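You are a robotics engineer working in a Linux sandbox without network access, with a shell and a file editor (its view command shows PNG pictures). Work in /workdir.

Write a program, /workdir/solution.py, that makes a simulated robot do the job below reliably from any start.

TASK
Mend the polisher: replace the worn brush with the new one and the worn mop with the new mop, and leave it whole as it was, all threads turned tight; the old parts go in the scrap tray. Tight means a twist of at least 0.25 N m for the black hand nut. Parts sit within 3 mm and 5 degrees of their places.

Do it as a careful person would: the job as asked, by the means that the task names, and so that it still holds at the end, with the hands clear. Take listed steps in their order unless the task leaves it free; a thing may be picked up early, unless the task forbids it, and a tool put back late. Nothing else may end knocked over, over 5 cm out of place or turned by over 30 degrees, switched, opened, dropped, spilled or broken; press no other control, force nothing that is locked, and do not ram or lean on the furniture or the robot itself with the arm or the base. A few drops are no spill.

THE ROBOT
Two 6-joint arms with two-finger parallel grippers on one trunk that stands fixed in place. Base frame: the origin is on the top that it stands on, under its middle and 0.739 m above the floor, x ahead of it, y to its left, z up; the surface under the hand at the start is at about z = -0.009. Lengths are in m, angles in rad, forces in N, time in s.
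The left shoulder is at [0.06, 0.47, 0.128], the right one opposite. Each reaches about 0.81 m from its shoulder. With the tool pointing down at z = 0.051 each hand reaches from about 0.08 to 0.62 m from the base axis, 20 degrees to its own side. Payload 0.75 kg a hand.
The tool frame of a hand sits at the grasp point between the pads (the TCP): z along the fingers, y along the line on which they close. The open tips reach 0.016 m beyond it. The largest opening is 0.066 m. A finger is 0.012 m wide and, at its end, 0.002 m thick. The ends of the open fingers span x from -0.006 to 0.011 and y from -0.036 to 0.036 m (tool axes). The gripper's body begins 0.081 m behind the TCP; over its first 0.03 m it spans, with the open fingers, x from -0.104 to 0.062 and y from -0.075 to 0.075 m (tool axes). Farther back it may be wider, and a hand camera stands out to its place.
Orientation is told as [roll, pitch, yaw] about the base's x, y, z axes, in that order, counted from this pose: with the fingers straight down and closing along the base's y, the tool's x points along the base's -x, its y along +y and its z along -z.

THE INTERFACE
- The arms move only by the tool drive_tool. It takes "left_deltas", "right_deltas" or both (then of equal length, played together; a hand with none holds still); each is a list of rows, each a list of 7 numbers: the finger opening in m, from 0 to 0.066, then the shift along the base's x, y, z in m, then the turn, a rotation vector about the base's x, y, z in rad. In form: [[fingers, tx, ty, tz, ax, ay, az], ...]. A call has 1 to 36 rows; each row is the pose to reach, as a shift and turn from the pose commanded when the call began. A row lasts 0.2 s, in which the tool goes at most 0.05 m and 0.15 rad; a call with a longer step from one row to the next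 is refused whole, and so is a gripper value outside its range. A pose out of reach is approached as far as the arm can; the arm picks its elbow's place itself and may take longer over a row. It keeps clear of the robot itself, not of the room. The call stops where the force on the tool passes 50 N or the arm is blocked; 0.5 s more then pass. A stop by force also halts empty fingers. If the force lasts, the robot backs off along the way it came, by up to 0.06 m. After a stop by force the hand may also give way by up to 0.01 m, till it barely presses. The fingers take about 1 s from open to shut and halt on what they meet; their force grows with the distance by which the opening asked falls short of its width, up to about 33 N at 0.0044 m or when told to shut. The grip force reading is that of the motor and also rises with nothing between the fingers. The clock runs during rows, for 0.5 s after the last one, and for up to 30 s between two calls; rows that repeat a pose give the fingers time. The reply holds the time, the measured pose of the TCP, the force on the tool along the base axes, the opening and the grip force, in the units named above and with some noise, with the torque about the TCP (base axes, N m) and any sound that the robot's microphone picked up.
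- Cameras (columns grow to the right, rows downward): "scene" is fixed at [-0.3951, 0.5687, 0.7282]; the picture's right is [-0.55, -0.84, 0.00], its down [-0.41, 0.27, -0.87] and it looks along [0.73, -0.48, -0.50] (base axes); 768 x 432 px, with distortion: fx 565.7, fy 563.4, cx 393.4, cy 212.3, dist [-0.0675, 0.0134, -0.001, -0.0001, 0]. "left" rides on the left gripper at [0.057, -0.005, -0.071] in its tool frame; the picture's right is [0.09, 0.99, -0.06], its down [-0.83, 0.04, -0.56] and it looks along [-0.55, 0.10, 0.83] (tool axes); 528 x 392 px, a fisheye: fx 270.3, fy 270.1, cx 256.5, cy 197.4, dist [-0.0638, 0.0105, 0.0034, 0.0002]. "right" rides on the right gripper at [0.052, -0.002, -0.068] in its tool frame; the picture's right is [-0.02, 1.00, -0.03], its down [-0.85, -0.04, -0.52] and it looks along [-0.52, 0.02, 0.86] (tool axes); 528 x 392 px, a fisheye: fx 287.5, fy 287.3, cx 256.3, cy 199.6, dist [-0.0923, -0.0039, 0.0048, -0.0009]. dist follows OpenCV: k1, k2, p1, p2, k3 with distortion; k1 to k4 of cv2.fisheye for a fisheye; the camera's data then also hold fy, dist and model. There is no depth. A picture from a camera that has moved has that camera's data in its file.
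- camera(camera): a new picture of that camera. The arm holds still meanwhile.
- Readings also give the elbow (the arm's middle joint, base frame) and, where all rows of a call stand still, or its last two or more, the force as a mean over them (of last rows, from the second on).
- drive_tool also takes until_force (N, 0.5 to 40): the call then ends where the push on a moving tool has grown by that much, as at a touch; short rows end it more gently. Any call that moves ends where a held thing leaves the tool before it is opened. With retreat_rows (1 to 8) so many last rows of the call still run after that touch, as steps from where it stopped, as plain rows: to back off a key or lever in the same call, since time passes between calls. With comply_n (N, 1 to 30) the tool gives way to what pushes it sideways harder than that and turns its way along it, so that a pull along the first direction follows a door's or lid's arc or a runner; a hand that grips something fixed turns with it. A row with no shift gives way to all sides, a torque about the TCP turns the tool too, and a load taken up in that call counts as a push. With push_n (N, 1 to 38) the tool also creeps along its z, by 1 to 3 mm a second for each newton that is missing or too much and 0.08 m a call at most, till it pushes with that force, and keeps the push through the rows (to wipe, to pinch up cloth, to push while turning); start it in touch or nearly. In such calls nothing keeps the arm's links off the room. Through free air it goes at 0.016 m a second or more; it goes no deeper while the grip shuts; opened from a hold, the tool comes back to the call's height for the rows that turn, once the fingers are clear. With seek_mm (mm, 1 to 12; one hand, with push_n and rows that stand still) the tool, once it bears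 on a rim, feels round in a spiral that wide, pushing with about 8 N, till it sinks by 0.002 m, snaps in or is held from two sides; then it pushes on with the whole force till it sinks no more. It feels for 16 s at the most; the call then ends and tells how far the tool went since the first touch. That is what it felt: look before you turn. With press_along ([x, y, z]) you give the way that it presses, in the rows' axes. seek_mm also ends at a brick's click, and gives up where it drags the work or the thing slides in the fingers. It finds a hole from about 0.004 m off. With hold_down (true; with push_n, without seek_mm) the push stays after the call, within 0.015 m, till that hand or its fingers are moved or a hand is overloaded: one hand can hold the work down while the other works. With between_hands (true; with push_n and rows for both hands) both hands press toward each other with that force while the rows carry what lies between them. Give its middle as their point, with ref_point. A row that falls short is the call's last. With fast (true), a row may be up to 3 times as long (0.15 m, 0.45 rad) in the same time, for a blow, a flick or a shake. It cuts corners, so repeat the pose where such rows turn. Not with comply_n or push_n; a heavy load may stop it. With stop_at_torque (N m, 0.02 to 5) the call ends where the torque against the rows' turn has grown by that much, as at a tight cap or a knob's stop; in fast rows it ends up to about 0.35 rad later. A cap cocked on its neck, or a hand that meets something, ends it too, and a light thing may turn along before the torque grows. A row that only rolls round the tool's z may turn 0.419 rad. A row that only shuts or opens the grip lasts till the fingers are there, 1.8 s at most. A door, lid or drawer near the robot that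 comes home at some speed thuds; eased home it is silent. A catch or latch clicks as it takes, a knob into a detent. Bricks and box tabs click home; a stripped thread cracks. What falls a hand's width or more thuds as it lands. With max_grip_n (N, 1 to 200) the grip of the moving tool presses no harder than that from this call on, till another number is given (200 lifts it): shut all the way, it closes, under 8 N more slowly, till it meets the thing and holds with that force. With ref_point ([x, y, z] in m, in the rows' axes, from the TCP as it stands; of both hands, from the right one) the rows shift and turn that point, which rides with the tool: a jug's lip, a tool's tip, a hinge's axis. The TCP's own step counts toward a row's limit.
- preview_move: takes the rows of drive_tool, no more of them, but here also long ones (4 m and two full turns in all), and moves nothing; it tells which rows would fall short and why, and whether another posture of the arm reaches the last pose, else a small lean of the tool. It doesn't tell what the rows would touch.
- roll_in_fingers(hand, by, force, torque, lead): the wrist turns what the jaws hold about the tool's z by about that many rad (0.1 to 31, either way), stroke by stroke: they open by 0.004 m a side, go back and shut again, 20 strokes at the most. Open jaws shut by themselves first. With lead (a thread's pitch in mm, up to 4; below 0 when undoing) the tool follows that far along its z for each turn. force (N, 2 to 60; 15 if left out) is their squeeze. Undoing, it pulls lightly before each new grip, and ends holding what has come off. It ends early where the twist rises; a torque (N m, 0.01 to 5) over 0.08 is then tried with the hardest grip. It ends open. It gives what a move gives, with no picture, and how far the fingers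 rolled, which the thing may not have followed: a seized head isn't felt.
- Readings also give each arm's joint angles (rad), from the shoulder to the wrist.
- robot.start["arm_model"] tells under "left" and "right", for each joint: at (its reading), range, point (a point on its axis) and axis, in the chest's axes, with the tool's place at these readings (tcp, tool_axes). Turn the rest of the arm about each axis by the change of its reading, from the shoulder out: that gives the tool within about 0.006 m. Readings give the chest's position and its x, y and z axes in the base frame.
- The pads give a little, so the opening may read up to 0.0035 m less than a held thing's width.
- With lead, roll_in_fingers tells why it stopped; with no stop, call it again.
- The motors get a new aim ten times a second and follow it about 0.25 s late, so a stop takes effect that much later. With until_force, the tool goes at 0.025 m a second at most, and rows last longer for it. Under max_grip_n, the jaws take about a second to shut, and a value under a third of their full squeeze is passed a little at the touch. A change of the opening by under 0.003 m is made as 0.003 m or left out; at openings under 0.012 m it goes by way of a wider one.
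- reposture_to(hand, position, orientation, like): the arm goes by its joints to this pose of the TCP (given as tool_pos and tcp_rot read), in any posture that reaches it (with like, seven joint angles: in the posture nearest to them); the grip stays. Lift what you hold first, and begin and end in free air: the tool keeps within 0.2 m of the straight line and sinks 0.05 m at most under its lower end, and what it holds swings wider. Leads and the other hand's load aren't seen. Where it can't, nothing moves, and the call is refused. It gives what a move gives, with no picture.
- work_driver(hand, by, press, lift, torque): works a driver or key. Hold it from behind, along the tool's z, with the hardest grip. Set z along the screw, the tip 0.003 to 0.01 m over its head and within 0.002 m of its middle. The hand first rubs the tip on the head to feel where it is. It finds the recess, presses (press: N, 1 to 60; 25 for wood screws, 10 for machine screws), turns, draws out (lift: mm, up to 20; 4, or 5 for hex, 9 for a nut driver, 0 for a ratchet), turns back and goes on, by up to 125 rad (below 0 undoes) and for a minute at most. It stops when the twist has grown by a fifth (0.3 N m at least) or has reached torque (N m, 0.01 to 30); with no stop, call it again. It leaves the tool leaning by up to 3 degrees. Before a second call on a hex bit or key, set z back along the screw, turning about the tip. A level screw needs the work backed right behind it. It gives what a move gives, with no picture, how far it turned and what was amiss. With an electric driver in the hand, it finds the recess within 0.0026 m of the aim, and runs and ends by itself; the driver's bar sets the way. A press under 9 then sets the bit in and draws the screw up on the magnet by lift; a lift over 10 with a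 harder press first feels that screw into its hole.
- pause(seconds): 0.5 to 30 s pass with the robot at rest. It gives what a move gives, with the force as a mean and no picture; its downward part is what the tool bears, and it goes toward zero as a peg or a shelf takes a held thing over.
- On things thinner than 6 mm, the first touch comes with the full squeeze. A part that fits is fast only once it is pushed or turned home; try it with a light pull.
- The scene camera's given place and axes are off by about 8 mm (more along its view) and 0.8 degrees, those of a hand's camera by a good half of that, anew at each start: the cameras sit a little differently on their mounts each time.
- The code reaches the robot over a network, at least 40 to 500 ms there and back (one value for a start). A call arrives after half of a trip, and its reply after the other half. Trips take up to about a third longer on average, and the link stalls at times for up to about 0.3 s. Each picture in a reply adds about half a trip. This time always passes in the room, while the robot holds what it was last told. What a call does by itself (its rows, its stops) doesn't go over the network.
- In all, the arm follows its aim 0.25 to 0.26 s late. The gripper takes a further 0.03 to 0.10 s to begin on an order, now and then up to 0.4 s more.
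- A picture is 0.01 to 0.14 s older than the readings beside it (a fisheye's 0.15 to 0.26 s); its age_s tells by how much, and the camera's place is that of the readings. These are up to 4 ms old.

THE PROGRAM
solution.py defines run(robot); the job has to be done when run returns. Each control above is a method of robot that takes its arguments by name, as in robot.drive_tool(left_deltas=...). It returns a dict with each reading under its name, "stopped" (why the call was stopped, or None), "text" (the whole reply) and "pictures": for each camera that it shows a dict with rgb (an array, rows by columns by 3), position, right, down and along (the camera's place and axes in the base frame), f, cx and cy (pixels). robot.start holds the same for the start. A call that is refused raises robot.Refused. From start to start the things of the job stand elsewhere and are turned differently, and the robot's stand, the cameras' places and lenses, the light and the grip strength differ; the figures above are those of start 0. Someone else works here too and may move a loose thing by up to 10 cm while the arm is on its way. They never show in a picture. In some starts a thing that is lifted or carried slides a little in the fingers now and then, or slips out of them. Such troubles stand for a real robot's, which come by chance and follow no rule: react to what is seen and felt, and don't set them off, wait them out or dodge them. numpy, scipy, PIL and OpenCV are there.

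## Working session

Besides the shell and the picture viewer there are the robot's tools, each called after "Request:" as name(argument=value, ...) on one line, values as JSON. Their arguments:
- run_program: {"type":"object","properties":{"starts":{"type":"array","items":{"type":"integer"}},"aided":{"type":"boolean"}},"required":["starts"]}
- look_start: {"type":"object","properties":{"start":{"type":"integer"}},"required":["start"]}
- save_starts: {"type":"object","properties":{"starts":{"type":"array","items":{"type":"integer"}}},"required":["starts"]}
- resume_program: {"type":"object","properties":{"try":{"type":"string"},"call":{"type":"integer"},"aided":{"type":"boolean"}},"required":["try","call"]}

Start 0 reads:
t: 0.0
left_tool_pos: [0.292, 0.2004, 0.367]
left_tcp_rot: [0.011, 0.009, -0.002]
left_wrist_force: [-0.3, 0.5, -1.1]
left_ft_torque: [0.04, 0.02, 0.0]
left_finger_gap: 0.0661
left_grip_force: 0.0
left_joint angles: [0.86, 0.131, 0.0, 0.918, 0.0, 2.107, 0.857]
left_elbow: [0.1241, 0.3947, 0.418]
right_tool_pos: [0.3009, -0.4703, 0.3248]
right_tcp_rot: [0.0, 0.01, 0.002]
right_wrist_force: [-0.3, 0.2, -0.1]
right_ft_torque: [0.04, 0.03, 0.03]
right_finger_gap: 0.0661
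right_grip_force: 0.0
right_joint angles: [0.0, -0.333, 0.0, 1.588, 0.0, 1.899, -0.003]
right_elbow: [0.0179, -0.47, 0.431]
chest position: [0.0001, 0.0002, 0.128]
chest axes: [[1.0, 0.0, 0.0], [0.0, 1.0, 0.0], [0.0, 0.0, 1.0]]
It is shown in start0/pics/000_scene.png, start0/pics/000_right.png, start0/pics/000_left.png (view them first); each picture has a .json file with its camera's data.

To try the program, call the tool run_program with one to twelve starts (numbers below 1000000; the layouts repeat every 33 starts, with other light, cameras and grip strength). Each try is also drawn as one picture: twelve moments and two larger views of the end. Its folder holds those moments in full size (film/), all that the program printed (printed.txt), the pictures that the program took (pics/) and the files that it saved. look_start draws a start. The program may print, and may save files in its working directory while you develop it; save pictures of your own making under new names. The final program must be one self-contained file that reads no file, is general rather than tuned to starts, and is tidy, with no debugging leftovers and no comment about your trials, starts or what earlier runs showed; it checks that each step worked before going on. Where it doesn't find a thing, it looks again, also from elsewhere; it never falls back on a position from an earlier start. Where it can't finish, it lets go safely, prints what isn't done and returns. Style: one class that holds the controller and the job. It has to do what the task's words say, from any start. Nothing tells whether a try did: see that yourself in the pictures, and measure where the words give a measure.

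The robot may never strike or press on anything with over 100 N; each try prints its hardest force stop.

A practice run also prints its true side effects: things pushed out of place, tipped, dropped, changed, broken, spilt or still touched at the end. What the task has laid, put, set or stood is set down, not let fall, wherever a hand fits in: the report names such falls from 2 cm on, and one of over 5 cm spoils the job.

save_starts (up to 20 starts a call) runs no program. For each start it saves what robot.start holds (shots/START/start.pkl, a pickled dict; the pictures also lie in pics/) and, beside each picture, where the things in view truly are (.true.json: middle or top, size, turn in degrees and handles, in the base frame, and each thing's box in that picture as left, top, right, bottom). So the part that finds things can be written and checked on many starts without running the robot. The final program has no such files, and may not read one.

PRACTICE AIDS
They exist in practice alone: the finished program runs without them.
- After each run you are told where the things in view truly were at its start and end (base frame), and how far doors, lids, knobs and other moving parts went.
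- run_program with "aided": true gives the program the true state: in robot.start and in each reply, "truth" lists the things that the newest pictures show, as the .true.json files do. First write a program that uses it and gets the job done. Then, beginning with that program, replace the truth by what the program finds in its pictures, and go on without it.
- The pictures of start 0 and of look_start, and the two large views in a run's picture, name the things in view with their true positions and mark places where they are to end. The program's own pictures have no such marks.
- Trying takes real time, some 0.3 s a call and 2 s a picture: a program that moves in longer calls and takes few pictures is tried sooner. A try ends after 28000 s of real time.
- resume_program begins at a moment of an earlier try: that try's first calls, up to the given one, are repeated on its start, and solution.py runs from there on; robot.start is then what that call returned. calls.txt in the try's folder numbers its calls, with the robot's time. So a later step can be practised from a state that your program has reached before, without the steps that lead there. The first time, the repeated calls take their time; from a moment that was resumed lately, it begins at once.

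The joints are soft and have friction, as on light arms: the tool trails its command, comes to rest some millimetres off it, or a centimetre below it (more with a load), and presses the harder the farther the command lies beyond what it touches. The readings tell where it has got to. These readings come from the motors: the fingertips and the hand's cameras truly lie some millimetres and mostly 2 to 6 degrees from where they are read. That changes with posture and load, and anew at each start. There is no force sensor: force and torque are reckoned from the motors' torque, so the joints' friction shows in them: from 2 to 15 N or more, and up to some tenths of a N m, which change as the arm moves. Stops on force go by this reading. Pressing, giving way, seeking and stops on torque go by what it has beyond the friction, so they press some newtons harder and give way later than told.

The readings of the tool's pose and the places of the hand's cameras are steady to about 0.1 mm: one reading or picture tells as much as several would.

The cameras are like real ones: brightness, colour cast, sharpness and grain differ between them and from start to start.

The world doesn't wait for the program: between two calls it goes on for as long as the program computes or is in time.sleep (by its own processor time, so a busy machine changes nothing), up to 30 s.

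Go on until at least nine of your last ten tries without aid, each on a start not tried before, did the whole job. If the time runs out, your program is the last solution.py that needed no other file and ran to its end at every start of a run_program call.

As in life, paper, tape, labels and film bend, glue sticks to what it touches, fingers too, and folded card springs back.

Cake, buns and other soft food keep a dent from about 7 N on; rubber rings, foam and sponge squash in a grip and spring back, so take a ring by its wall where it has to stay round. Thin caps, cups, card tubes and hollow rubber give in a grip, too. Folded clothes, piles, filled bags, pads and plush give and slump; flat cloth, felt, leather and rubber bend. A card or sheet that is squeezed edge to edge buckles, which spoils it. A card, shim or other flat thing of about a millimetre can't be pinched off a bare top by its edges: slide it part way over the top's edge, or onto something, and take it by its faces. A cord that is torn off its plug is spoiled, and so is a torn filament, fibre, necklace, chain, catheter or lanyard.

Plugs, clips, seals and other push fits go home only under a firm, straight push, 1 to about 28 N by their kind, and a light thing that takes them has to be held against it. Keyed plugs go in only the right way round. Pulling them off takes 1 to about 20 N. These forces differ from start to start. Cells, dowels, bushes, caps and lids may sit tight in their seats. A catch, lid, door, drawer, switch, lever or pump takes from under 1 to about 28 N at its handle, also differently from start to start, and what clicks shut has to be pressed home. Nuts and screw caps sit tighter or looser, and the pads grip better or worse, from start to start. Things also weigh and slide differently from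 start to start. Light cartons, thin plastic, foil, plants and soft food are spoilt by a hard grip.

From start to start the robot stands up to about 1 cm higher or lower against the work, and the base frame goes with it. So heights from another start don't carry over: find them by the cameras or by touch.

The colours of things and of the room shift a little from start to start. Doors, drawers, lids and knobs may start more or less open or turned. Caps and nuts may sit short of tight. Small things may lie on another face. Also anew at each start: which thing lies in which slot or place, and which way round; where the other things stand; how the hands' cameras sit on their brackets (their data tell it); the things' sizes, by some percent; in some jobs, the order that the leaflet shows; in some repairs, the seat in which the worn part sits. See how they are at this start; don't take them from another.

```bash
cd /workdir; ls -laR . | head -50; cat start0/pics/*.json; nproc; python3 -V
```

```text
.:
total 16
drwxr-xr-x  4 agent agent 4096 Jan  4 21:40 .
drwxr-xr-x 22 root  root  4096 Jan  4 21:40 ..
drwxr-xr-x  2 agent agent 4096 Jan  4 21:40 pics
drwxr-xr-x  3 agent agent 4096 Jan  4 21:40 start0

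./pics:
total 8
drwxr-xr-x 2 agent agent 4096 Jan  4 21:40 .
drwxr-xr-x 4 agent agent 4096 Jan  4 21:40 ..

./start0:
total 12
drwxr-xr-x 3 agent agent 4096 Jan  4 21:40 .
drwxr-xr-x 4 agent agent 4096 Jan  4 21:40 ..
drwxr-xr-x 2 agent agent 4096 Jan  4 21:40 pics

./start0/pics:
total 988
drwxr-xr-x 2 agent agent   4096 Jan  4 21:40 .
drwxr-xr-x 3 agent agent   4096 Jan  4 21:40 ..
-rw-r--r-- 1 agent agent    274 Jan  1  1970 000_left.json
-rw-r--r-- 1 agent agent 276935 Jan  1  1970 000_left.png
-rw-r--r-- 1 agent agent    277 Jan  1  1970 000_right.json
-rw-r--r-- 1 agent agent 288022 Jan  1  1970 000_right.png
-rw-r--r-- 1 agent agent    278 Jan  1  1970 000_scene.json
-rw-r--r-- 1 agent agent 418614 Jan  1  1970 000_scene.png
{"position": [0.2358, 0.1936, 0.4393], "right": [-0.0851, 0.9938, 0.0725], "down": [0.8329, 0.0311, 0.5524], "along": [0.5467, 0.1075, -0.8304], "f": 270.3, "cx": 256.5, "cy": 197.4, "fy": 270.1, "dist": [-0.0638, 0.0105, 0.0034, 0.0002], "model": "fisheye", "age_s": 0.167}{"position": [0.2494, -0.4709, 0.3949], "right": [0.0214, 0.9993, 0.0314], "down": [0.8606, -0.0343, 0.5081], "along": [0.5088, 0.0161, -0.8608], "f": 287.5, "cx": 256.3, "cy": 199.6, "fy": 287.3, "dist": [-0.0923, -0.0039, 0.0048, -0.0009], "model": "fisheye", "age_s": 0.255}{"position": [-0.3951, 0.5687, 0.7282], "right": [-0.548, -0.8365, 0.0], "down": [-0.4146, 0.2716, -0.8685], "along": [0.7265, -0.4759, -0.4956], "f": 565.7, "cx": 393.4, "cy": 212.3, "fy": 563.4, "dist": [-0.0675, 0.0134, -0.001, -0.0001, 0], "model": "radial", "age_s": 0.081}2
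Python 3.13.15
```

View /workdir/start0/pics/000_scene.png

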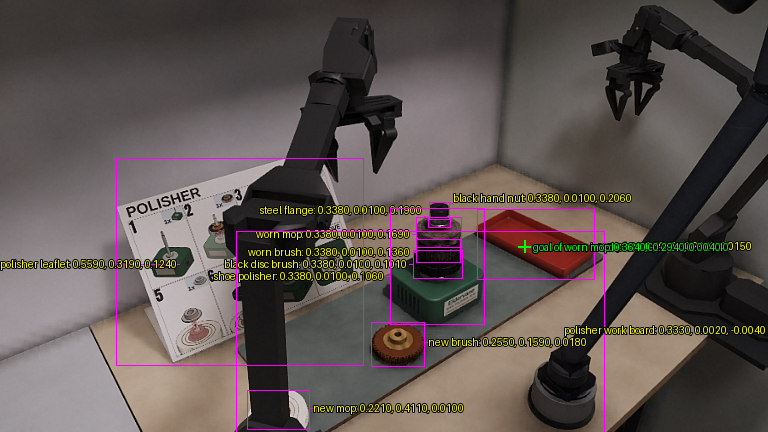

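View /workdir/start0/pics/000_right.png

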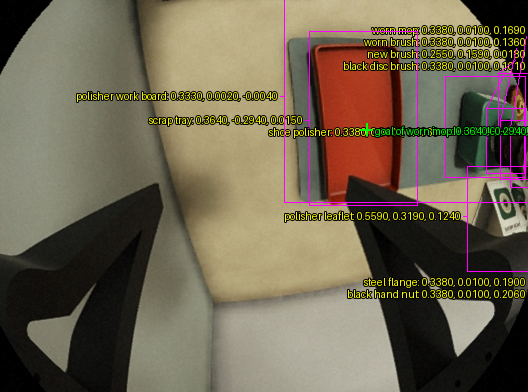

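View /workdir/start0/pics/000_left.png

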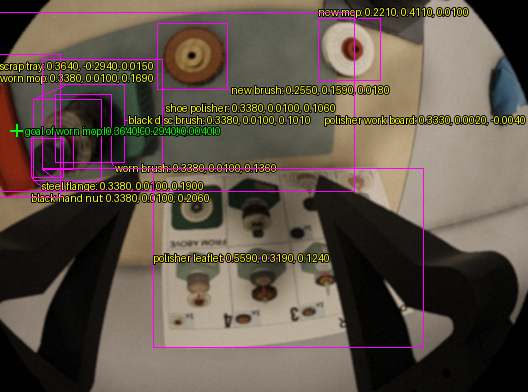

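Request:
save_starts(starts=[0,1,2,3,4,5,6,7,8,9,10,11,12,13,14,15,16,17,18,19])

```text
shots/0: start.pkl, pics/000_scene.true.json, pics/000_right.true.json, pics/000_left.true.json
shots/1: start.pkl, pics/000_scene.true.json, pics/000_right.true.json, pics/000_left.true.json
shots/2: start.pkl, pics/000_scene.true.json, pics/000_right.true.json, pics/000_left.true.json
shots/3: start.pkl, pics/000_scene.true.json, pics/000_right.true.json, pics/000_left.true.json
shots/4: start.pkl, pics/000_scene.true.json, pics/000_right.true.json, pics/000_left.true.json
shots/5: start.pkl, pics/000_scene.true.json, pics/000_right.true.json, pics/000_left.true.json
shots/6: start.pkl, pics/000_scene.true.json, pics/000_right.true.json, pics/000_left.true.json
shots/7: start.pkl, pics/000_scene.true.json, pics/000_right.true.json, pics/000_left.true.json
shots/8: start.pkl, pics/000_scene.true.json, pics/000_right.true.json, pics/000_left.true.json
shots/9: start.pkl, pics/000_scene.true.json, pics/000_right.true.json, pics/000_left.true.json
shots/10: start.pkl, pics/000_scene.true.json, pics/000_right.true.json, pics/000_left.true.json
shots/11: start.pkl, pics/000_scene.true.json, pics/000_right.true.json, pics/000_left.true.json
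shots/12: start.pkl, pics/000_scene.true.json, pics/000_right.true.json, pics/000_left.true.json
shots/13: start.pkl, pics/000_scene.true.json, pics/000_right.true.json, pics/000_left.true.json
shots/14: start.pkl, pics/000_scene.true.json, pics/000_right.true.json, pics/000_left.true.json
shots/15: start.pkl, pics/000_scene.true.json, pics/000_right.true.json, pics/000_left.true.json
shots/16: start.pkl, pics/000_scene.true.json, pics/000_right.true.json, pics/000_left.true.json
shots/17: start.pkl, pics/000_scene.true.json, pics/000_right.true.json, pics/000_left.true.json
shots/18: start.pkl, pics/000_scene.true.json, pics/000_right.true.json, pics/000_left.true.json
shots/19: start.pkl, pics/000_scene.true.json, pics/000_right.true.json, pics/000_left.true.json
```

```bash
cd /workdir; ls -R shots | head -30; cat shots/0/pics/*scene*.true.json
```

```text
shots:
0
1
10
11
12
13
14
15
16
17
18
19
2
3
4
5
6
7
8
9

shots/0:
pics
start.pkl

shots/0/pics:
000_left.json
000_left.png
000_left.true.json
{"time_s": 0.0, "things": [{"name": "black disc brush", "centre": [0.338, 0.01, 0.101], "size": [0.098, 0.098, 0.035], "yaw": -84.0, "tilt": 0, "foot_top_z": [0.084, 0.119], "box": [413, 250, 462, 278]}, {"name": "new brush", "centre": [0.255, 0.159, 0.018], "size": [0.098, 0.098, 0.035], "yaw": 169.0, "tilt": 0, "foot_top_z": [0.0, 0.035], "box": [371, 322, 424, 366]}, {"name": "new mop", "centre": [0.221, 0.411, 0.01], "size": [0.096, 0.096, 0.031], "yaw": -98.0, "tilt": 9, "foot_top_z": [-0.009, 0.03], "box": [247, 390, 309, 429]}, {"name": "steel flange", "centre": [0.338, 0.01, 0.19], "size": [0.043, 0.043, 0.012], "yaw": -84.0, "tilt": 0, "foot_top_z": [0.184, 0.196], "box": [428, 217, 450, 227]}, {"name": "black hand nut", "centre": [0.338, 0.01, 0.206], "size": [0.037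, 0.035, 0.019], "yaw": 2.0, "tilt": 0, "foot_top_z": [0.196, 0.216], "box": [429, 202, 449, 219]}, {"name": "worn brush", "centre": [0.338, 0.01, 0.136], "size": [0.086, 0.086, 0.035], "yaw": -84.0, "tilt": 0, "foot_top_z": [0.119, 0.153], "box": [416, 239, 460, 262]}, {"name": "worn mop", "centre": [0.338, 0.01, 0.169], "size": [0.086, 0.086, 0.031], "yaw": -84.0, "tilt": 0, "foot_top_z": [0.153, 0.184], "box": [416, 217, 461, 247]}, {"name": "scrap", "top": [0.364, -0.294, 0.004], "size": [0.124, 0.244], "yaw": 99.0}, {"name": "scrap tray", "centre": [0.364, -0.294, 0.015], "size": [0.13, 0.25, 0.029], "yaw": 99.0, "tilt": 0, "foot_top_z": [0.0, 0.029], "box": [477, 209, 594, 279]}, {"name": "shoe polisher", "centre": [0.338, 0.01, 0.106], "size": [0.153, 0.143, 0.211], "yaw": -84.0, "tilt": 0, "foot_top_z": [0.0, 0.211], "box": [390, 208, 484, 324]}, {"name": "polisher leaflet", "centre": [0.559, 0.319, 0.124], "size": [0.42, 0.193, 0.265], "yaw": -86.0, "tilt": 0, "foot_top_z": [-0.009, 0.257], "box": [116, 158, 363, 365]}, {"name": "polisher work board", "centre": [0.333, 0.002, -0.004], "size": [0.796, 0.268, 0.009], "yaw": -84.0, "tilt": 0, "foot_top_z": [-0.009, 0.0], "box": [236, 231, 604, 434]}]}
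```

```bash
cd /workdir; cat > tr.py <<'E'
import json,sys,glob
def truth(s):
    d={}
    for c in ('scene','left','right'):
        for t in json.load(open(f'shots/{s}/pics/000_{c}.true.json'))['things']:
            d.setdefault(t['name'],t)
    return d
if __name__=='__main__':
  for s in sys.argv[1:]:
    print('---',s)
    for n,t in sorted(truth(s).items()):
        print('  %-22s'%n,t.get('centre',t.get('top')),t['size'],t['yaw'],t.get('tilt'),t.get('foot_top_z'), {k:v for k,v in t.items() if k not in('name','centre','top','size','yaw','tilt','foot_top_z','box')} or '')
E
python3 tr.py 0 1 2 3 4 5 6 7 8 9 10 11; python3 -c "
import pickle
d=pickle.load(open('shots/0/start.pkl','rb'))
for k,v in d.items():
    if k!='pictures': print(k,v)
print({k:v for k,v in d['pictures']['left'].items() if k!='rgb'})
"
```

```text
--- 0
  black disc brush       [0.338, 0.01, 0.101] [0.098, 0.098, 0.035] -84.0 0 [0.084, 0.119] 
  black hand nut         [0.338, 0.01, 0.206] [0.037, 0.035, 0.019] 2.0 0 [0.196, 0.216] 
  new brush              [0.255, 0.159, 0.018] [0.098, 0.098, 0.035] 169.0 0 [0.0, 0.035] 
  new mop                [0.221, 0.411, 0.01] [0.096, 0.096, 0.031] -98.0 9 [-0.009, 0.03] 
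  polisher leaflet       [0.559, 0.319, 0.124] [0.42, 0.193, 0.265] -86.0 0 [-0.009, 0.257] 
  polisher work board    [0.333, 0.002, -0.004] [0.796, 0.268, 0.009] -84.0 0 [-0.009, 0.0] 
  scrap                  [0.364, -0.294, 0.004] [0.124, 0.244] 99.0 None None 
  scrap tray             [0.364, -0.294, 0.015] [0.13, 0.25, 0.029] 99.0 0 [0.0, 0.029] 
  shoe polisher          [0.338, 0.01, 0.106] [0.153, 0.143, 0.211] -84.0 0 [0.0, 0.211] 
  steel flange           [0.338, 0.01, 0.19] [0.043, 0.043, 0.012] -84.0 0 [0.184, 0.196] 
  worn brush             [0.338, 0.01, 0.136] [0.086, 0.086, 0.035] -84.0 0 [0.119, 0.153] 
  worn mop               [0.338, 0.01, 0.169] [0.086, 0.086, 0.031] -84.0 0 [0.153, 0.184] 
--- 1
  black disc brush       [0.375, -0.036, 0.099] [0.09, 0.09, 0.032] -91.0 0 [0.083, 0.115] 
  black hand nut         [0.375, -0.036, 0.196] [0.034, 0.032, 0.018] -91.0 0 [0.187, 0.205] 
  new brush              [0.292, 0.317, 0.022] [0.09, 0.09, 0.032] 133.0 0 [0.006, 0.038] 
  new mop                [0.218, 0.175, 0.015] [0.088, 0.088, 0.028] 38.0 10 [-0.004, 0.035] 
  scrap                  [0.338, -0.331, 0.01] [0.127, 0.235] 86.0 None None 
  scrap tray             [0.338, -0.331, 0.021] [0.132, 0.241, 0.03] 86.0 0 [0.006, 0.036] 
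  steel flange           [0.375, -0.036, 0.181] [0.04, 0.04, 0.011] -91.0 0 [0.176, 0.187] 
  worn brush             [0.375, -0.036, 0.131] [0.079, 0.079, 0.032] -91.0 0 [0.115, 0.147] 
  worn mop               [0.375, -0.036, 0.161] [0.079, 0.079, 0.028] -91.0 0 [0.147, 0.176] 
--- 2
  black disc brush       [0.353, -0.103, 0.092] [0.09, 0.09, 0.032] -95.0 0 [0.076, 0.108] 
  black hand nut         [0.353, -0.103, 0.19] [0.034, 0.032, 0.018] -85.0 0 [0.182, 0.199] 
  new brush              [0.358, 0.103, 0.016] [0.09, 0.09, 0.032] -99.0 0 [0.0, 0.031] 
  new mop                [0.233, 0.201, 0.01] [0.088, 0.088, 0.028] 104.0 12 [-0.011, 0.03] 
  polisher work board    [0.344, -0.102, -0.005] [0.756, 0.271, 0.009] -95.0 0 [-0.009, 0.0] 
  scrap                  [0.312, -0.375, 0.004] [0.131, 0.227] 94.0 None None 
  scrap tray             [0.312, -0.375, 0.013] [0.137, 0.233, 0.028] 94.0 0 [0.0, 0.027] 
  shoe polisher          [0.353, -0.103, 0.096] [0.14, 0.131, 0.193] -95.0 0 [0.0, 0.192] 
  steel flange           [0.353, -0.103, 0.173] [0.039, 0.039, 0.011] -95.0 0 [0.168, 0.179] 
  worn brush             [0.353, -0.103, 0.124] [0.078, 0.078, 0.032] -95.0 0 [0.108, 0.14] 
  worn mop               [0.353, -0.103, 0.153] [0.078, 0.078, 0.028] -95.0 0 [0.139, 0.168] 
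--- 3
  black disc brush       [0.374, -0.118, 0.098] [0.093, 0.093, 0.033] -82.0 0 [0.081, 0.114] 
  black hand nut         [0.374, -0.118, 0.197] [0.035, 0.033, 0.018] -82.0 0 [0.188, 0.206] 
  new brush              [0.29, 0.093, 0.019] [0.093, 0.093, 0.033] 167.0 0 [0.002, 0.035] 
  new mop                [0.461, 0.296, 0.016] [0.091, 0.091, 0.029] 174.0 1 [0.0, 0.031] 
  polisher work board    [0.351, -0.097, -0.002] [0.795, 0.268, 0.009] -92.0 0 [-0.007, 0.002] 
  scrap                  [0.349, -0.405, 0.006] [0.133, 0.235] -99.0 None None 
  scrap tray             [0.349, -0.405, 0.016] [0.139, 0.24, 0.027] -99.0 0 [0.002, 0.029] 
  shoe polisher          [0.374, -0.118, 0.102] [0.145, 0.135, 0.2] -82.0 0 [0.002, 0.202] 
  steel flange           [0.374, -0.118, 0.182] [0.041, 0.041, 0.012] -82.0 0 [0.176, 0.188] 
  worn brush             [0.374, -0.118, 0.131] [0.081, 0.081, 0.033] -82.0 0 [0.114, 0.147] 
  worn mop               [0.374, -0.118, 0.162] [0.081, 0.081, 0.029] -82.0 0 [0.147, 0.176] 
--- 4
  black disc brush       [0.361, -0.009, 0.097] [0.09, 0.09, 0.032] -93.0 0 [0.081, 0.113] 
  black hand nut         [0.361, -0.009, 0.196] [0.034, 0.032, 0.018] 22.0 0 [0.187, 0.205] 
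  new brush              [0.324, 0.136, 0.02] [0.09, 0.09, 0.032] 80.0 0 [0.004, 0.036] 
  new mop                [0.285, 0.419, 0.009] [0.089, 0.089, 0.028] 98.0 0 [-0.005, 0.023] 
  polisher work board    [0.351, -0.009, 0.0] [0.756, 0.28, 0.009] -93.0 0 [-0.005, 0.004] 
  scrap                  [0.32, -0.308, 0.008] [0.136, 0.222] 82.0 None None 
  scrap tray             [0.32, -0.308, 0.018] [0.142, 0.228, 0.028] 82.0 0 [0.004, 0.032] 
  shoe polisher          [0.361, -0.009, 0.101] [0.141, 0.132, 0.195] -93.0 0 [0.004, 0.199] 
  steel flange           [0.361, -0.009, 0.179] [0.04, 0.04, 0.011] -93.0 0 [0.174, 0.185] 
  worn brush             [0.361, -0.009, 0.129] [0.079, 0.079, 0.032] -93.0 0 [0.113, 0.145] 
  worn mop               [0.361, -0.009, 0.159] [0.079, 0.079, 0.028] -93.0 0 [0.145, 0.174] 
--- 5
  black disc brush       [0.379, -0.05, 0.098] [0.09, 0.09, 0.032] -101.0 0 [0.082, 0.114] 
  black hand nut         [0.379, -0.05, 0.195] [0.034, 0.032, 0.018] -101.0 0 [0.186, 0.203] 
  new brush              [0.356, 0.173, 0.021] [0.09, 0.09, 0.032] 70.0 0 [0.005, 0.037] 
  new mop                [0.188, 0.229, 0.014] [0.088, 0.088, 0.028] 71.0 11 [-0.004, 0.033] 
  polisher work board    [0.368, -0.039, 0.001] [0.776, 0.284, 0.009] -85.0 0 [-0.003, 0.005] 
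  scrap                  [0.374, -0.36, 0.009] [0.132, 0.238] 95.0 None None 
  scrap tray             [0.374, -0.36, 0.018] [0.138, 0.244, 0.026] 95.0 0 [0.005, 0.032] 
  shoe polisher          [0.379, -0.05, 0.102] [0.141, 0.132, 0.194] -101.0 0 [0.005, 0.199] 
  steel flange           [0.379, -0.05, 0.18] [0.039, 0.039, 0.011] -101.0 0 [0.174, 0.186] 
  worn brush             [0.379, -0.05, 0.13] [0.079, 0.079, 0.032] -101.0 0 [0.114, 0.146] 
  worn mop               [0.379, -0.05, 0.16] [0.079, 0.079, 0.028] -101.0 0 [0.146, 0.174] 
--- 6
  black disc brush       [0.317, -0.058, 0.096] [0.093, 0.093, 0.033] -91.0 0 [0.079, 0.112] 
  black hand nut         [0.317, -0.058, 0.195] [0.035, 0.033, 0.018] 66.0 0 [0.186, 0.205] 
  new brush              [0.27, 0.15, 0.016] [0.093, 0.093, 0.033] 8.0 0 [0.0, 0.033] 
  new mop                [0.285, 0.412, 0.006] [0.091, 0.091, 0.029] -17.0 0 [-0.008, 0.021] 
  polisher leaflet       [0.566, 0.221, 0.124] [0.42, 0.193, 0.265] -91.0 0 [-0.008, 0.257] 
  polisher work board    [0.304, -0.038, -0.004] [0.749, 0.27, 0.008] -90.0 0 [-0.008, 0.0] 
  scrap                  [0.316, -0.313, 0.004] [0.124, 0.244] 89.0 None None 
  scrap tray             [0.316, -0.313, 0.015] [0.13, 0.25, 0.029] 89.0 0 [0.0, 0.029] 
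  shoe polisher          [0.317, -0.058, 0.1] [0.145, 0.135, 0.2] -91.0 0 [0.0, 0.2] 
  steel flange           [0.317, -0.058, 0.18] [0.041, 0.041, 0.012] -91.0 0 [0.174, 0.186] 
  worn brush             [0.317, -0.058, 0.129] [0.081, 0.081, 0.033] -91.0 0 [0.112, 0.145] 
  worn mop               [0.317, -0.058, 0.16] [0.081, 0.081, 0.029] -91.0 0 [0.145, 0.174] 
--- 7
  black disc brush       [0.377, -0.035, 0.096] [0.092, 0.092, 0.032] -96.0 0 [0.08, 0.113] 
  black hand nut         [0.377, -0.035, 0.197] [0.034, 0.033, 0.018] -29.0 0 [0.188, 0.206] 
  new brush              [0.334, 0.186, 0.018] [0.092, 0.092, 0.032] -169.0 0 [0.002, 0.034] 
  new mop                [0.276, 0.291, 0.016] [0.09, 0.09, 0.029] 2.0 0 [0.002, 0.03] 
  scrap                  [0.367, -0.324, 0.006] [0.138, 0.231] 79.0 None None 
  scrap tray             [0.367, -0.324, 0.016] [0.144, 0.237, 0.029] 79.0 0 [0.002, 0.03] 
  steel flange           [0.377, -0.035, 0.179] [0.04, 0.04, 0.011] -96.0 0 [0.174, 0.185] 
  worn brush             [0.377, -0.035, 0.129] [0.08, 0.08, 0.032] -96.0 0 [0.113, 0.145] 
  worn mop               [0.377, -0.035, 0.159] [0.08, 0.08, 0.029] -96.0 0 [0.145, 0.174] 
--- 8
  black disc brush       [0.336, -0.002, 0.094] [0.09, 0.09, 0.032] -88.0 0 [0.078, 0.11] 
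  black hand nut         [0.336, -0.003, 0.19] [0.034, 0.032, 0.018] -88.0 0 [0.181, 0.199] 
  new brush              [0.298, 0.193, 0.018] [0.09, 0.09, 0.032] -83.0 0 [0.002, 0.034] 
  new mop                [0.233, 0.454, 0.007] [0.088, 0.088, 0.028] 10.0 0 [-0.007, 0.021] 
  polisher leaflet       [0.581, 0.325, 0.125] [0.42, 0.193, 0.265] -87.0 0 [-0.007, 0.258] 
  polisher work board    [0.326, -0.003, -0.003] [0.77, 0.278, 0.009] -88.0 0 [-0.007, 0.002] 
  scrap                  [0.329, -0.297, 0.006] [0.144, 0.241] 92.0 None None 
  scrap tray             [0.329, -0.297, 0.015] [0.151, 0.247, 0.027] 92.0 0 [0.002, 0.029] 
  shoe polisher          [0.336, -0.003, 0.098] [0.14, 0.131, 0.193] -88.0 0 [0.002, 0.195] 
  steel flange           [0.336, -0.002, 0.176] [0.039, 0.039, 0.011] -88.0 0 [0.17, 0.181] 
  worn brush             [0.336, -0.002, 0.126] [0.078, 0.078, 0.032] -88.0 0 [0.11, 0.142] 
  worn mop               [0.336, -0.002, 0.156] [0.078, 0.078, 0.028] -88.0 0 [0.141, 0.17] 
--- 9
  black disc brush       [0.363, -0.042, 0.109] [0.098, 0.098, 0.035] -80.0 0 [0.091, 0.126] 
  black hand nut         [0.363, -0.042, 0.213] [0.037, 0.035, 0.019] -80.0 0 [0.203, 0.223] 
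  new brush              [0.237, 0.094, 0.025] [0.098, 0.098, 0.035] 147.0 0 [0.008, 0.042] 
  new mop                [0.168, 0.251, 0.022] [0.096, 0.096, 0.031] 32.0 1 [0.006, 0.038] 
  polisher leaflet       [0.579, 0.249, 0.132] [0.42, 0.193, 0.265] -82.0 0 [-0.001, 0.264] 
  polisher work board    [0.345, -0.05, 0.003] [0.793, 0.284, 0.009] -83.0 0 [-0.001, 0.008] 
  scrap                  [0.397, -0.34, 0.011] [0.127, 0.222] 114.0 None None 
  scrap tray             [0.397, -0.34, 0.021] [0.133, 0.228, 0.026] 114.0 0 [0.008, 0.034] 
  shoe polisher          [0.363, -0.042, 0.113] [0.153, 0.143, 0.211] -80.0 0 [0.008, 0.218] 
  steel flange           [0.363, -0.042, 0.197] [0.043, 0.043, 0.012] -80.0 0 [0.191, 0.203] 
  worn brush             [0.363, -0.042, 0.143] [0.086, 0.086, 0.035] -80.0 0 [0.126, 0.161] 
  worn mop               [0.363, -0.042, 0.176] [0.086, 0.086, 0.031] -80.0 0 [0.161, 0.191] 
--- 10
  black disc brush       [0.358, -0.058, 0.1] [0.091, 0.091, 0.032] -88.0 0 [0.083, 0.116] 
  black hand nut         [0.358, -0.058, 0.196] [0.034, 0.032, 0.018] -88.0 0 [0.187, 0.205] 
  new brush              [0.375, 0.124, 0.022] [0.091, 0.091, 0.032] -8.0 0 [0.006, 0.038] 
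  new mop                [0.256, 0.234, 0.02] [0.089, 0.089, 0.028] 133.0 0 [0.006, 0.034] 
  polisher leaflet       [0.588, 0.25, 0.13] [0.42, 0.193, 0.265] -88.0 0 [-0.003, 0.262] 
  polisher work board    [0.348, -0.059, 0.001] [0.764, 0.284, 0.009] -88.0 0 [-0.003, 0.006] 
  scrap                  [0.356, -0.335, 0.01] [0.133, 0.227] 107.0 None None 
  scrap tray             [0.356, -0.335, 0.02] [0.139, 0.232, 0.029] 107.0 0 [0.006, 0.035] 
  shoe polisher          [0.358, -0.058, 0.104] [0.142, 0.133, 0.195] -88.0 0 [0.006, 0.201] 
  steel flange           [0.358, -0.058, 0.182] [0.04, 0.04, 0.011] -88.0 0 [0.176, 0.188] 
  worn brush             [0.358, -0.058, 0.132] [0.08, 0.08, 0.032] -88.0 0 [0.116, 0.148] 
  worn mop               [0.358, -0.058, 0.162] [0.08, 0.08, 0.028] -88.0 0 [0.148, 0.176] 
--- 11
  black disc brush       [0.348, -0.065, 0.1] [0.09, 0.09, 0.032] -92.0 0 [0.084, 0.116] 
  black hand nut         [0.348, -0.065, 0.197] [0.034, 0.032, 0.018] 163.0 0 [0.188, 0.206] 
  new brush              [0.328, 0.132, 0.024] [0.09, 0.09, 0.032] -176.0 0 [0.008, 0.04] 
  new mop                [0.254, 0.355, 0.017] [0.088, 0.088, 0.028] 100.0 10 [-0.002, 0.035] 
  polisher work board    [0.338, -0.064, 0.003] [0.8, 0.275, 0.009] -92.0 0 [-0.001, 0.008] 
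  scrap                  [0.328, -0.381, 0.012] [0.125, 0.231] 86.0 None None 
  scrap tray             [0.328, -0.381, 0.022] [0.131, 0.237, 0.029] 86.0 0 [0.008, 0.037] 
  shoe polisher          [0.348, -0.065, 0.104] [0.14, 0.131, 0.193] -92.0 0 [0.008, 0.201] 
  steel flange           [0.348, -0.065, 0.182] [0.039, 0.039, 0.011] -92.0 0 [0.176, 0.187] 
  worn brush             [0.348, -0.065, 0.132] [0.078, 0.078, 0.032] -92.0 0 [0.116, 0.148] 
  worn mop               [0.348, -0.065, 0.162] [0.078, 0.078, 0.028] -92.0 0 [0.147, 0.176] 
stopped None
text t: 0.0
left_tool_pos: [0.292, 0.2004, 0.367]
left_tcp_rot: [0.011, 0.009, -0.002]
left_wrist_force: [-0.3, 0.5, -1.1]
left_ft_torque: [0.04, 0.02, 0.0]
left_finger_gap: 0.0661
left_grip_force: 0.0
left_joint angles: [0.86, 0.131, 0.0, 0.918, 0.0, 2.107, 0.857]
left_elbow: [0.1241, 0.3947, 0.418]
right_tool_pos: [0.3009, -0.4703, 0.3248]
right_tcp_rot: [0.0, 0.01, 0.002]
right_wrist_force: [-0.3, 0.2, -0.1]
right_ft_torque: [0.04, 0.03, 0.03]
right_finger_gap: 0.0661
right_grip_force: 0.0
right_joint angles: [0.0, -0.333, 0.0, 1.588, 0.0, 1.899, -0.003]
right_elbow: [0.0179, -0.47, 0.431]
chest position: [0.0001, 0.0002, 0.128]
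chest axes: [[1.0, 0.0, 0.0], [0.0, 1.0, 0.0], [0.0, 0.0, 1.0]]
t 0.0
left_tool_pos [0.292, 0.2004, 0.367]
left_tcp_rot [0.011, 0.009, -0.002]
left_wrist_force [-0.3, 0.5, -1.1]
left_ft_torque [0.04, 0.02, 0.0]
left_finger_gap 0.0661
left_grip_force 0.0
left_joint angles [0.86, 0.131, 0.0, 0.918, 0.0, 2.107, 0.857]
left_elbow [0.1241, 0.3947, 0.418]
right_tool_pos [0.3009, -0.4703, 0.3248]
right_tcp_rot [0.0, 0.01, 0.002]
right_wrist_force [-0.3, 0.2, -0.1]
right_ft_torque [0.04, 0.03, 0.03]
right_finger_gap 0.0661
right_grip_force 0.0
right_joint angles [0.0, -0.333, 0.0, 1.588, 0.0, 1.899, -0.003]
right_elbow [0.0179, -0.47, 0.431]
chest position [0.0001, 0.0002, 0.128]
chest axes [[1.0, 0.0, 0.0], [0.0, 1.0, 0.0], [0.0, 0.0, 1.0]]
arm_model {'left': {'at': [0.86062, 0.13177, 0.00017, 0.91839, 0.0, 2.10609, 0.85748], 'range': [[-3.05433, 3.05433], [-1.81514, 1.22173], [0.0, 0.0], [0.03491, 3.10669], [-3.05433, 3.05433], [-1.8326, 2.19911], [-3.05433, 3.05433]], 'point': [[0.06, 0.47, -0.048], [0.06, 0.47, 0.0], [0.06, 0.47, 0.0], [0.1242, 0.3954, 0.2896], [0.2373, 0.2638, 0.3891], [0.2938, 0.198, 0.4389], [0.2928, 0.1992, 0.3341]], 'axis': [[0.0, 0.0, -1.0], [0.7582, 0.652, 0.0], [0.0, 0.0, 0.0], [0.7582, 0.652, 0.0], [-0.5656, 0.6578, -0.4975], [0.7583, 0.652, 0.0], [0.0096, -0.0111, 0.9999]], 'slides': [False, False, False, False, False, False, False], 'tcp': [0.292, 0.2002, 0.2391], 'tool_axes': [[-1.0, 0.0023, 0.0088], [0.0024, 0.9999, 0.011], [-0.0088, 0.0111, -0.9999]]}, 'right': {'at': [-0.00035, -0.33406, 0.0, 1.58755, -0.0007, 1.89927, -0.00401], 'range': [[-3.05433, 3.05433], [-1.81514, 1.22173], [0.0, 0.0], [0.03491, 3.10669], [-3.05433, 3.05433], [-1.8326, 2.19911], [-3.05433, 3.05433]], 'point': [[0.06, -0.47, -0.048], [0.06, -0.47, 0.0], [0.06, -0.47, 0.0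], [0.0179, -0.47, 0.303], [0.2079, -0.4701, 0.3654], [0.3029, -0.4701, 0.3966], [0.3017, -0.4702, 0.2918]], 'axis': [[0.0, 0.0, 1.0], [0.0004, 1.0, 0.0], [0.0, 0.0, 0.0], [0.0004, 1.0, 0.0], [0.9501, -0.0004, 0.312], [0.0007, 1.0, -0.0007], [-0.0111, -0.0007, -0.9999]], 'slides': [False, False, False, False, False, False, False], 'tcp': [0.3008, -0.4702, 0.1969], 'tool_axes': [[-0.9999, -0.0026, 0.0103], [-0.0026, 1.0, -0.0007], [-0.0103, -0.0007, -0.9999]]}}
{'position': array([0.2358, 0.1936, 0.4393]), 'right': array([-0.0851,  0.9938,  0.0725]), 'down': array([0.8329, 0.0311, 0.5524]), 'along': array([ 0.5467,  0.1075, -0.8304]), 'f': 270.3, 'cx': 256.5, 'cy': 197.4, 'fy': 270.1, 'dist': array([-0.0638,  0.0105,  0.0034,  0.0002]), 'model': 'fisheye', 'age_s': 0.167}
```

```bash
cd /workdir; python3 -c "
from PIL import Image
W=Image.new('RGB',(768*2,432*3))
for i in range(6):
    W.paste(Image.open(f'shots/{i}/pics/000_scene.png'),((i%2)*768,(i//2)*432))
W.save('m1.png')
"; pip list 2>/dev/null
```

```text
(no output)
```

View /workdir/m1.png

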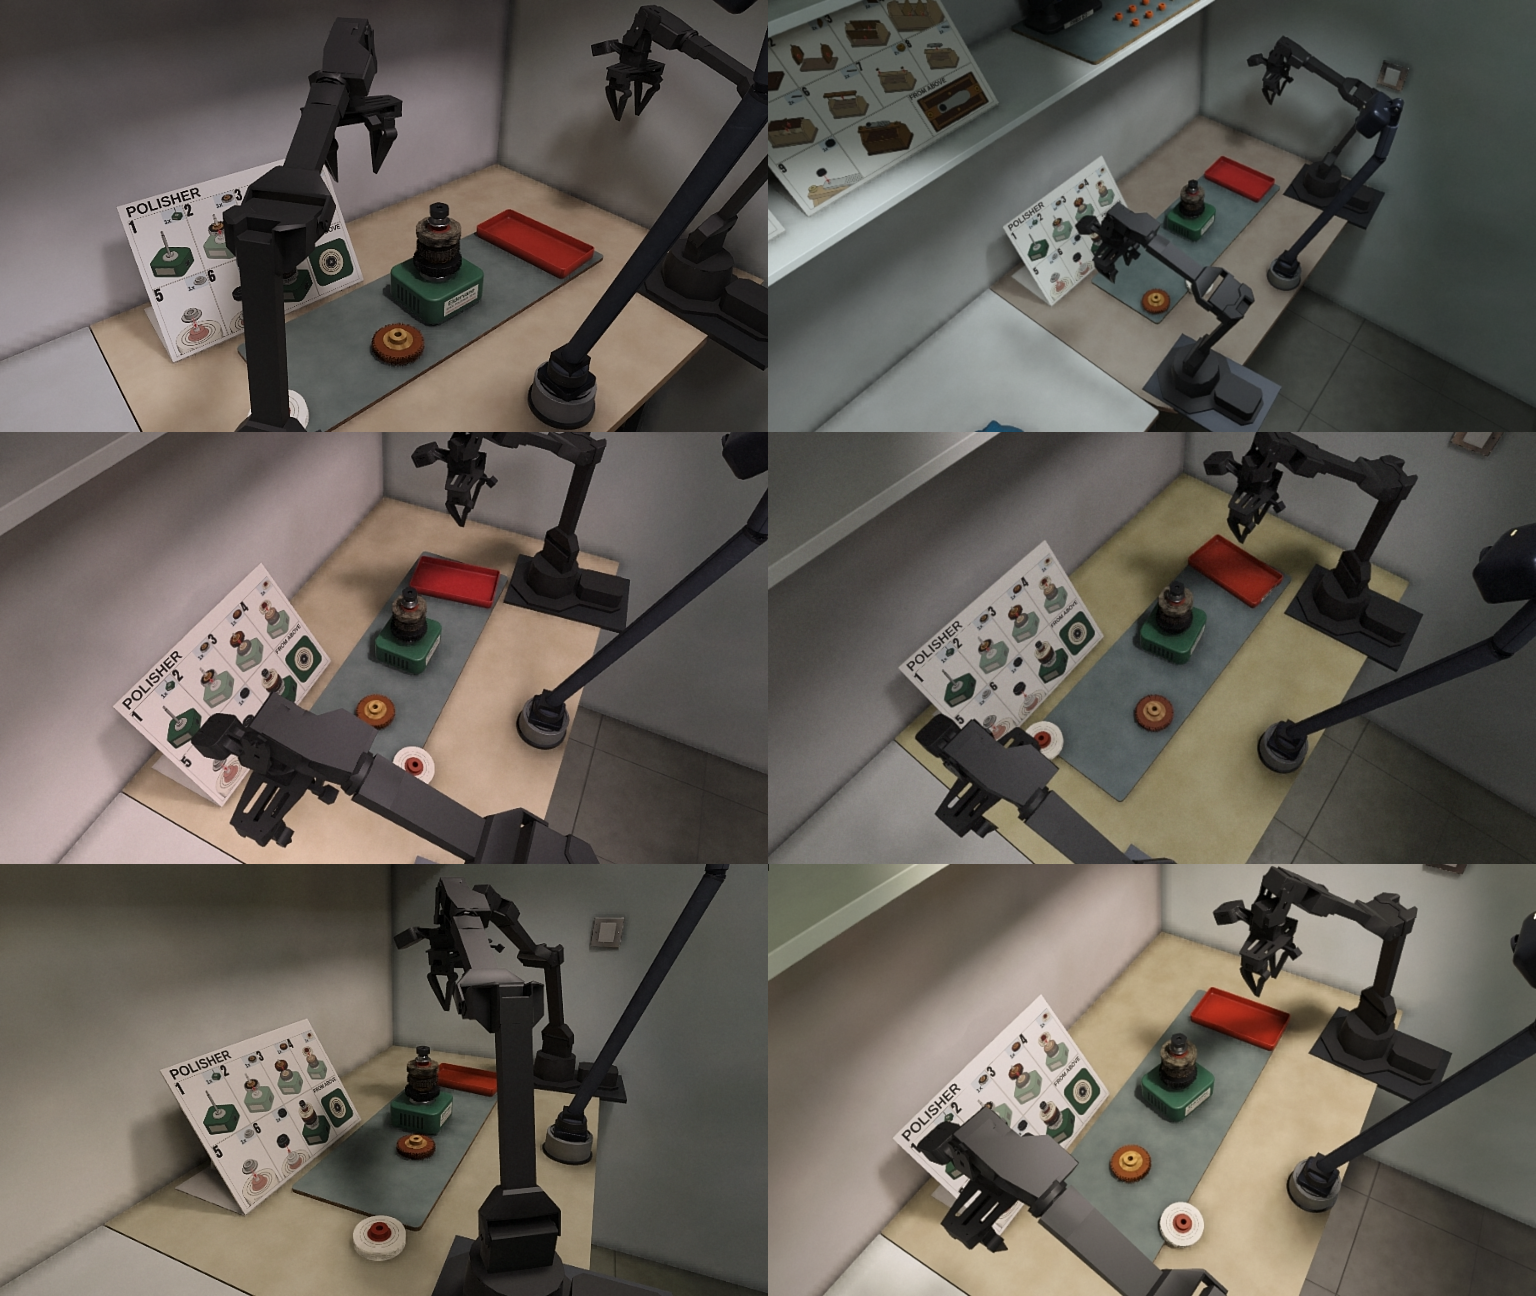

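Request:
save_starts(starts=[20,21,22,23,24,25,26,27,28,29,30,31,32])

```text
shots/20: start.pkl, pics/000_scene.true.json, pics/000_right.true.json, pics/000_left.true.json
shots/21: start.pkl, pics/000_scene.true.json, pics/000_right.true.json, pics/000_left.true.json
shots/22: start.pkl, pics/000_scene.true.json, pics/000_right.true.json, pics/000_left.true.json
shots/23: start.pkl, pics/000_scene.true.json, pics/000_right.true.json, pics/000_left.true.json
shots/24: start.pkl, pics/000_scene.true.json, pics/000_right.true.json, pics/000_left.true.json
shots/25: start.pkl, pics/000_scene.true.json, pics/000_right.true.json, pics/000_left.true.json
shots/26: start.pkl, pics/000_scene.true.json, pics/000_right.true.json, pics/000_left.true.json
shots/27: start.pkl, pics/000_scene.true.json, pics/000_right.true.json, pics/000_left.true.json
shots/28: start.pkl, pics/000_scene.true.json, pics/000_right.true.json, pics/000_left.true.json
shots/29: start.pkl, pics/000_scene.true.json, pics/000_right.true.json, pics/000_left.true.json
shots/30: start.pkl, pics/000_scene.true.json, pics/000_right.true.json, pics/000_left.true.json
shots/31: start.pkl, pics/000_scene.true.json, pics/000_right.true.json, pics/000_left.true.json
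shots/32: start.pkl, pics/000_scene.true.json, pics/000_right.true.json, pics/000_left.true.json
```

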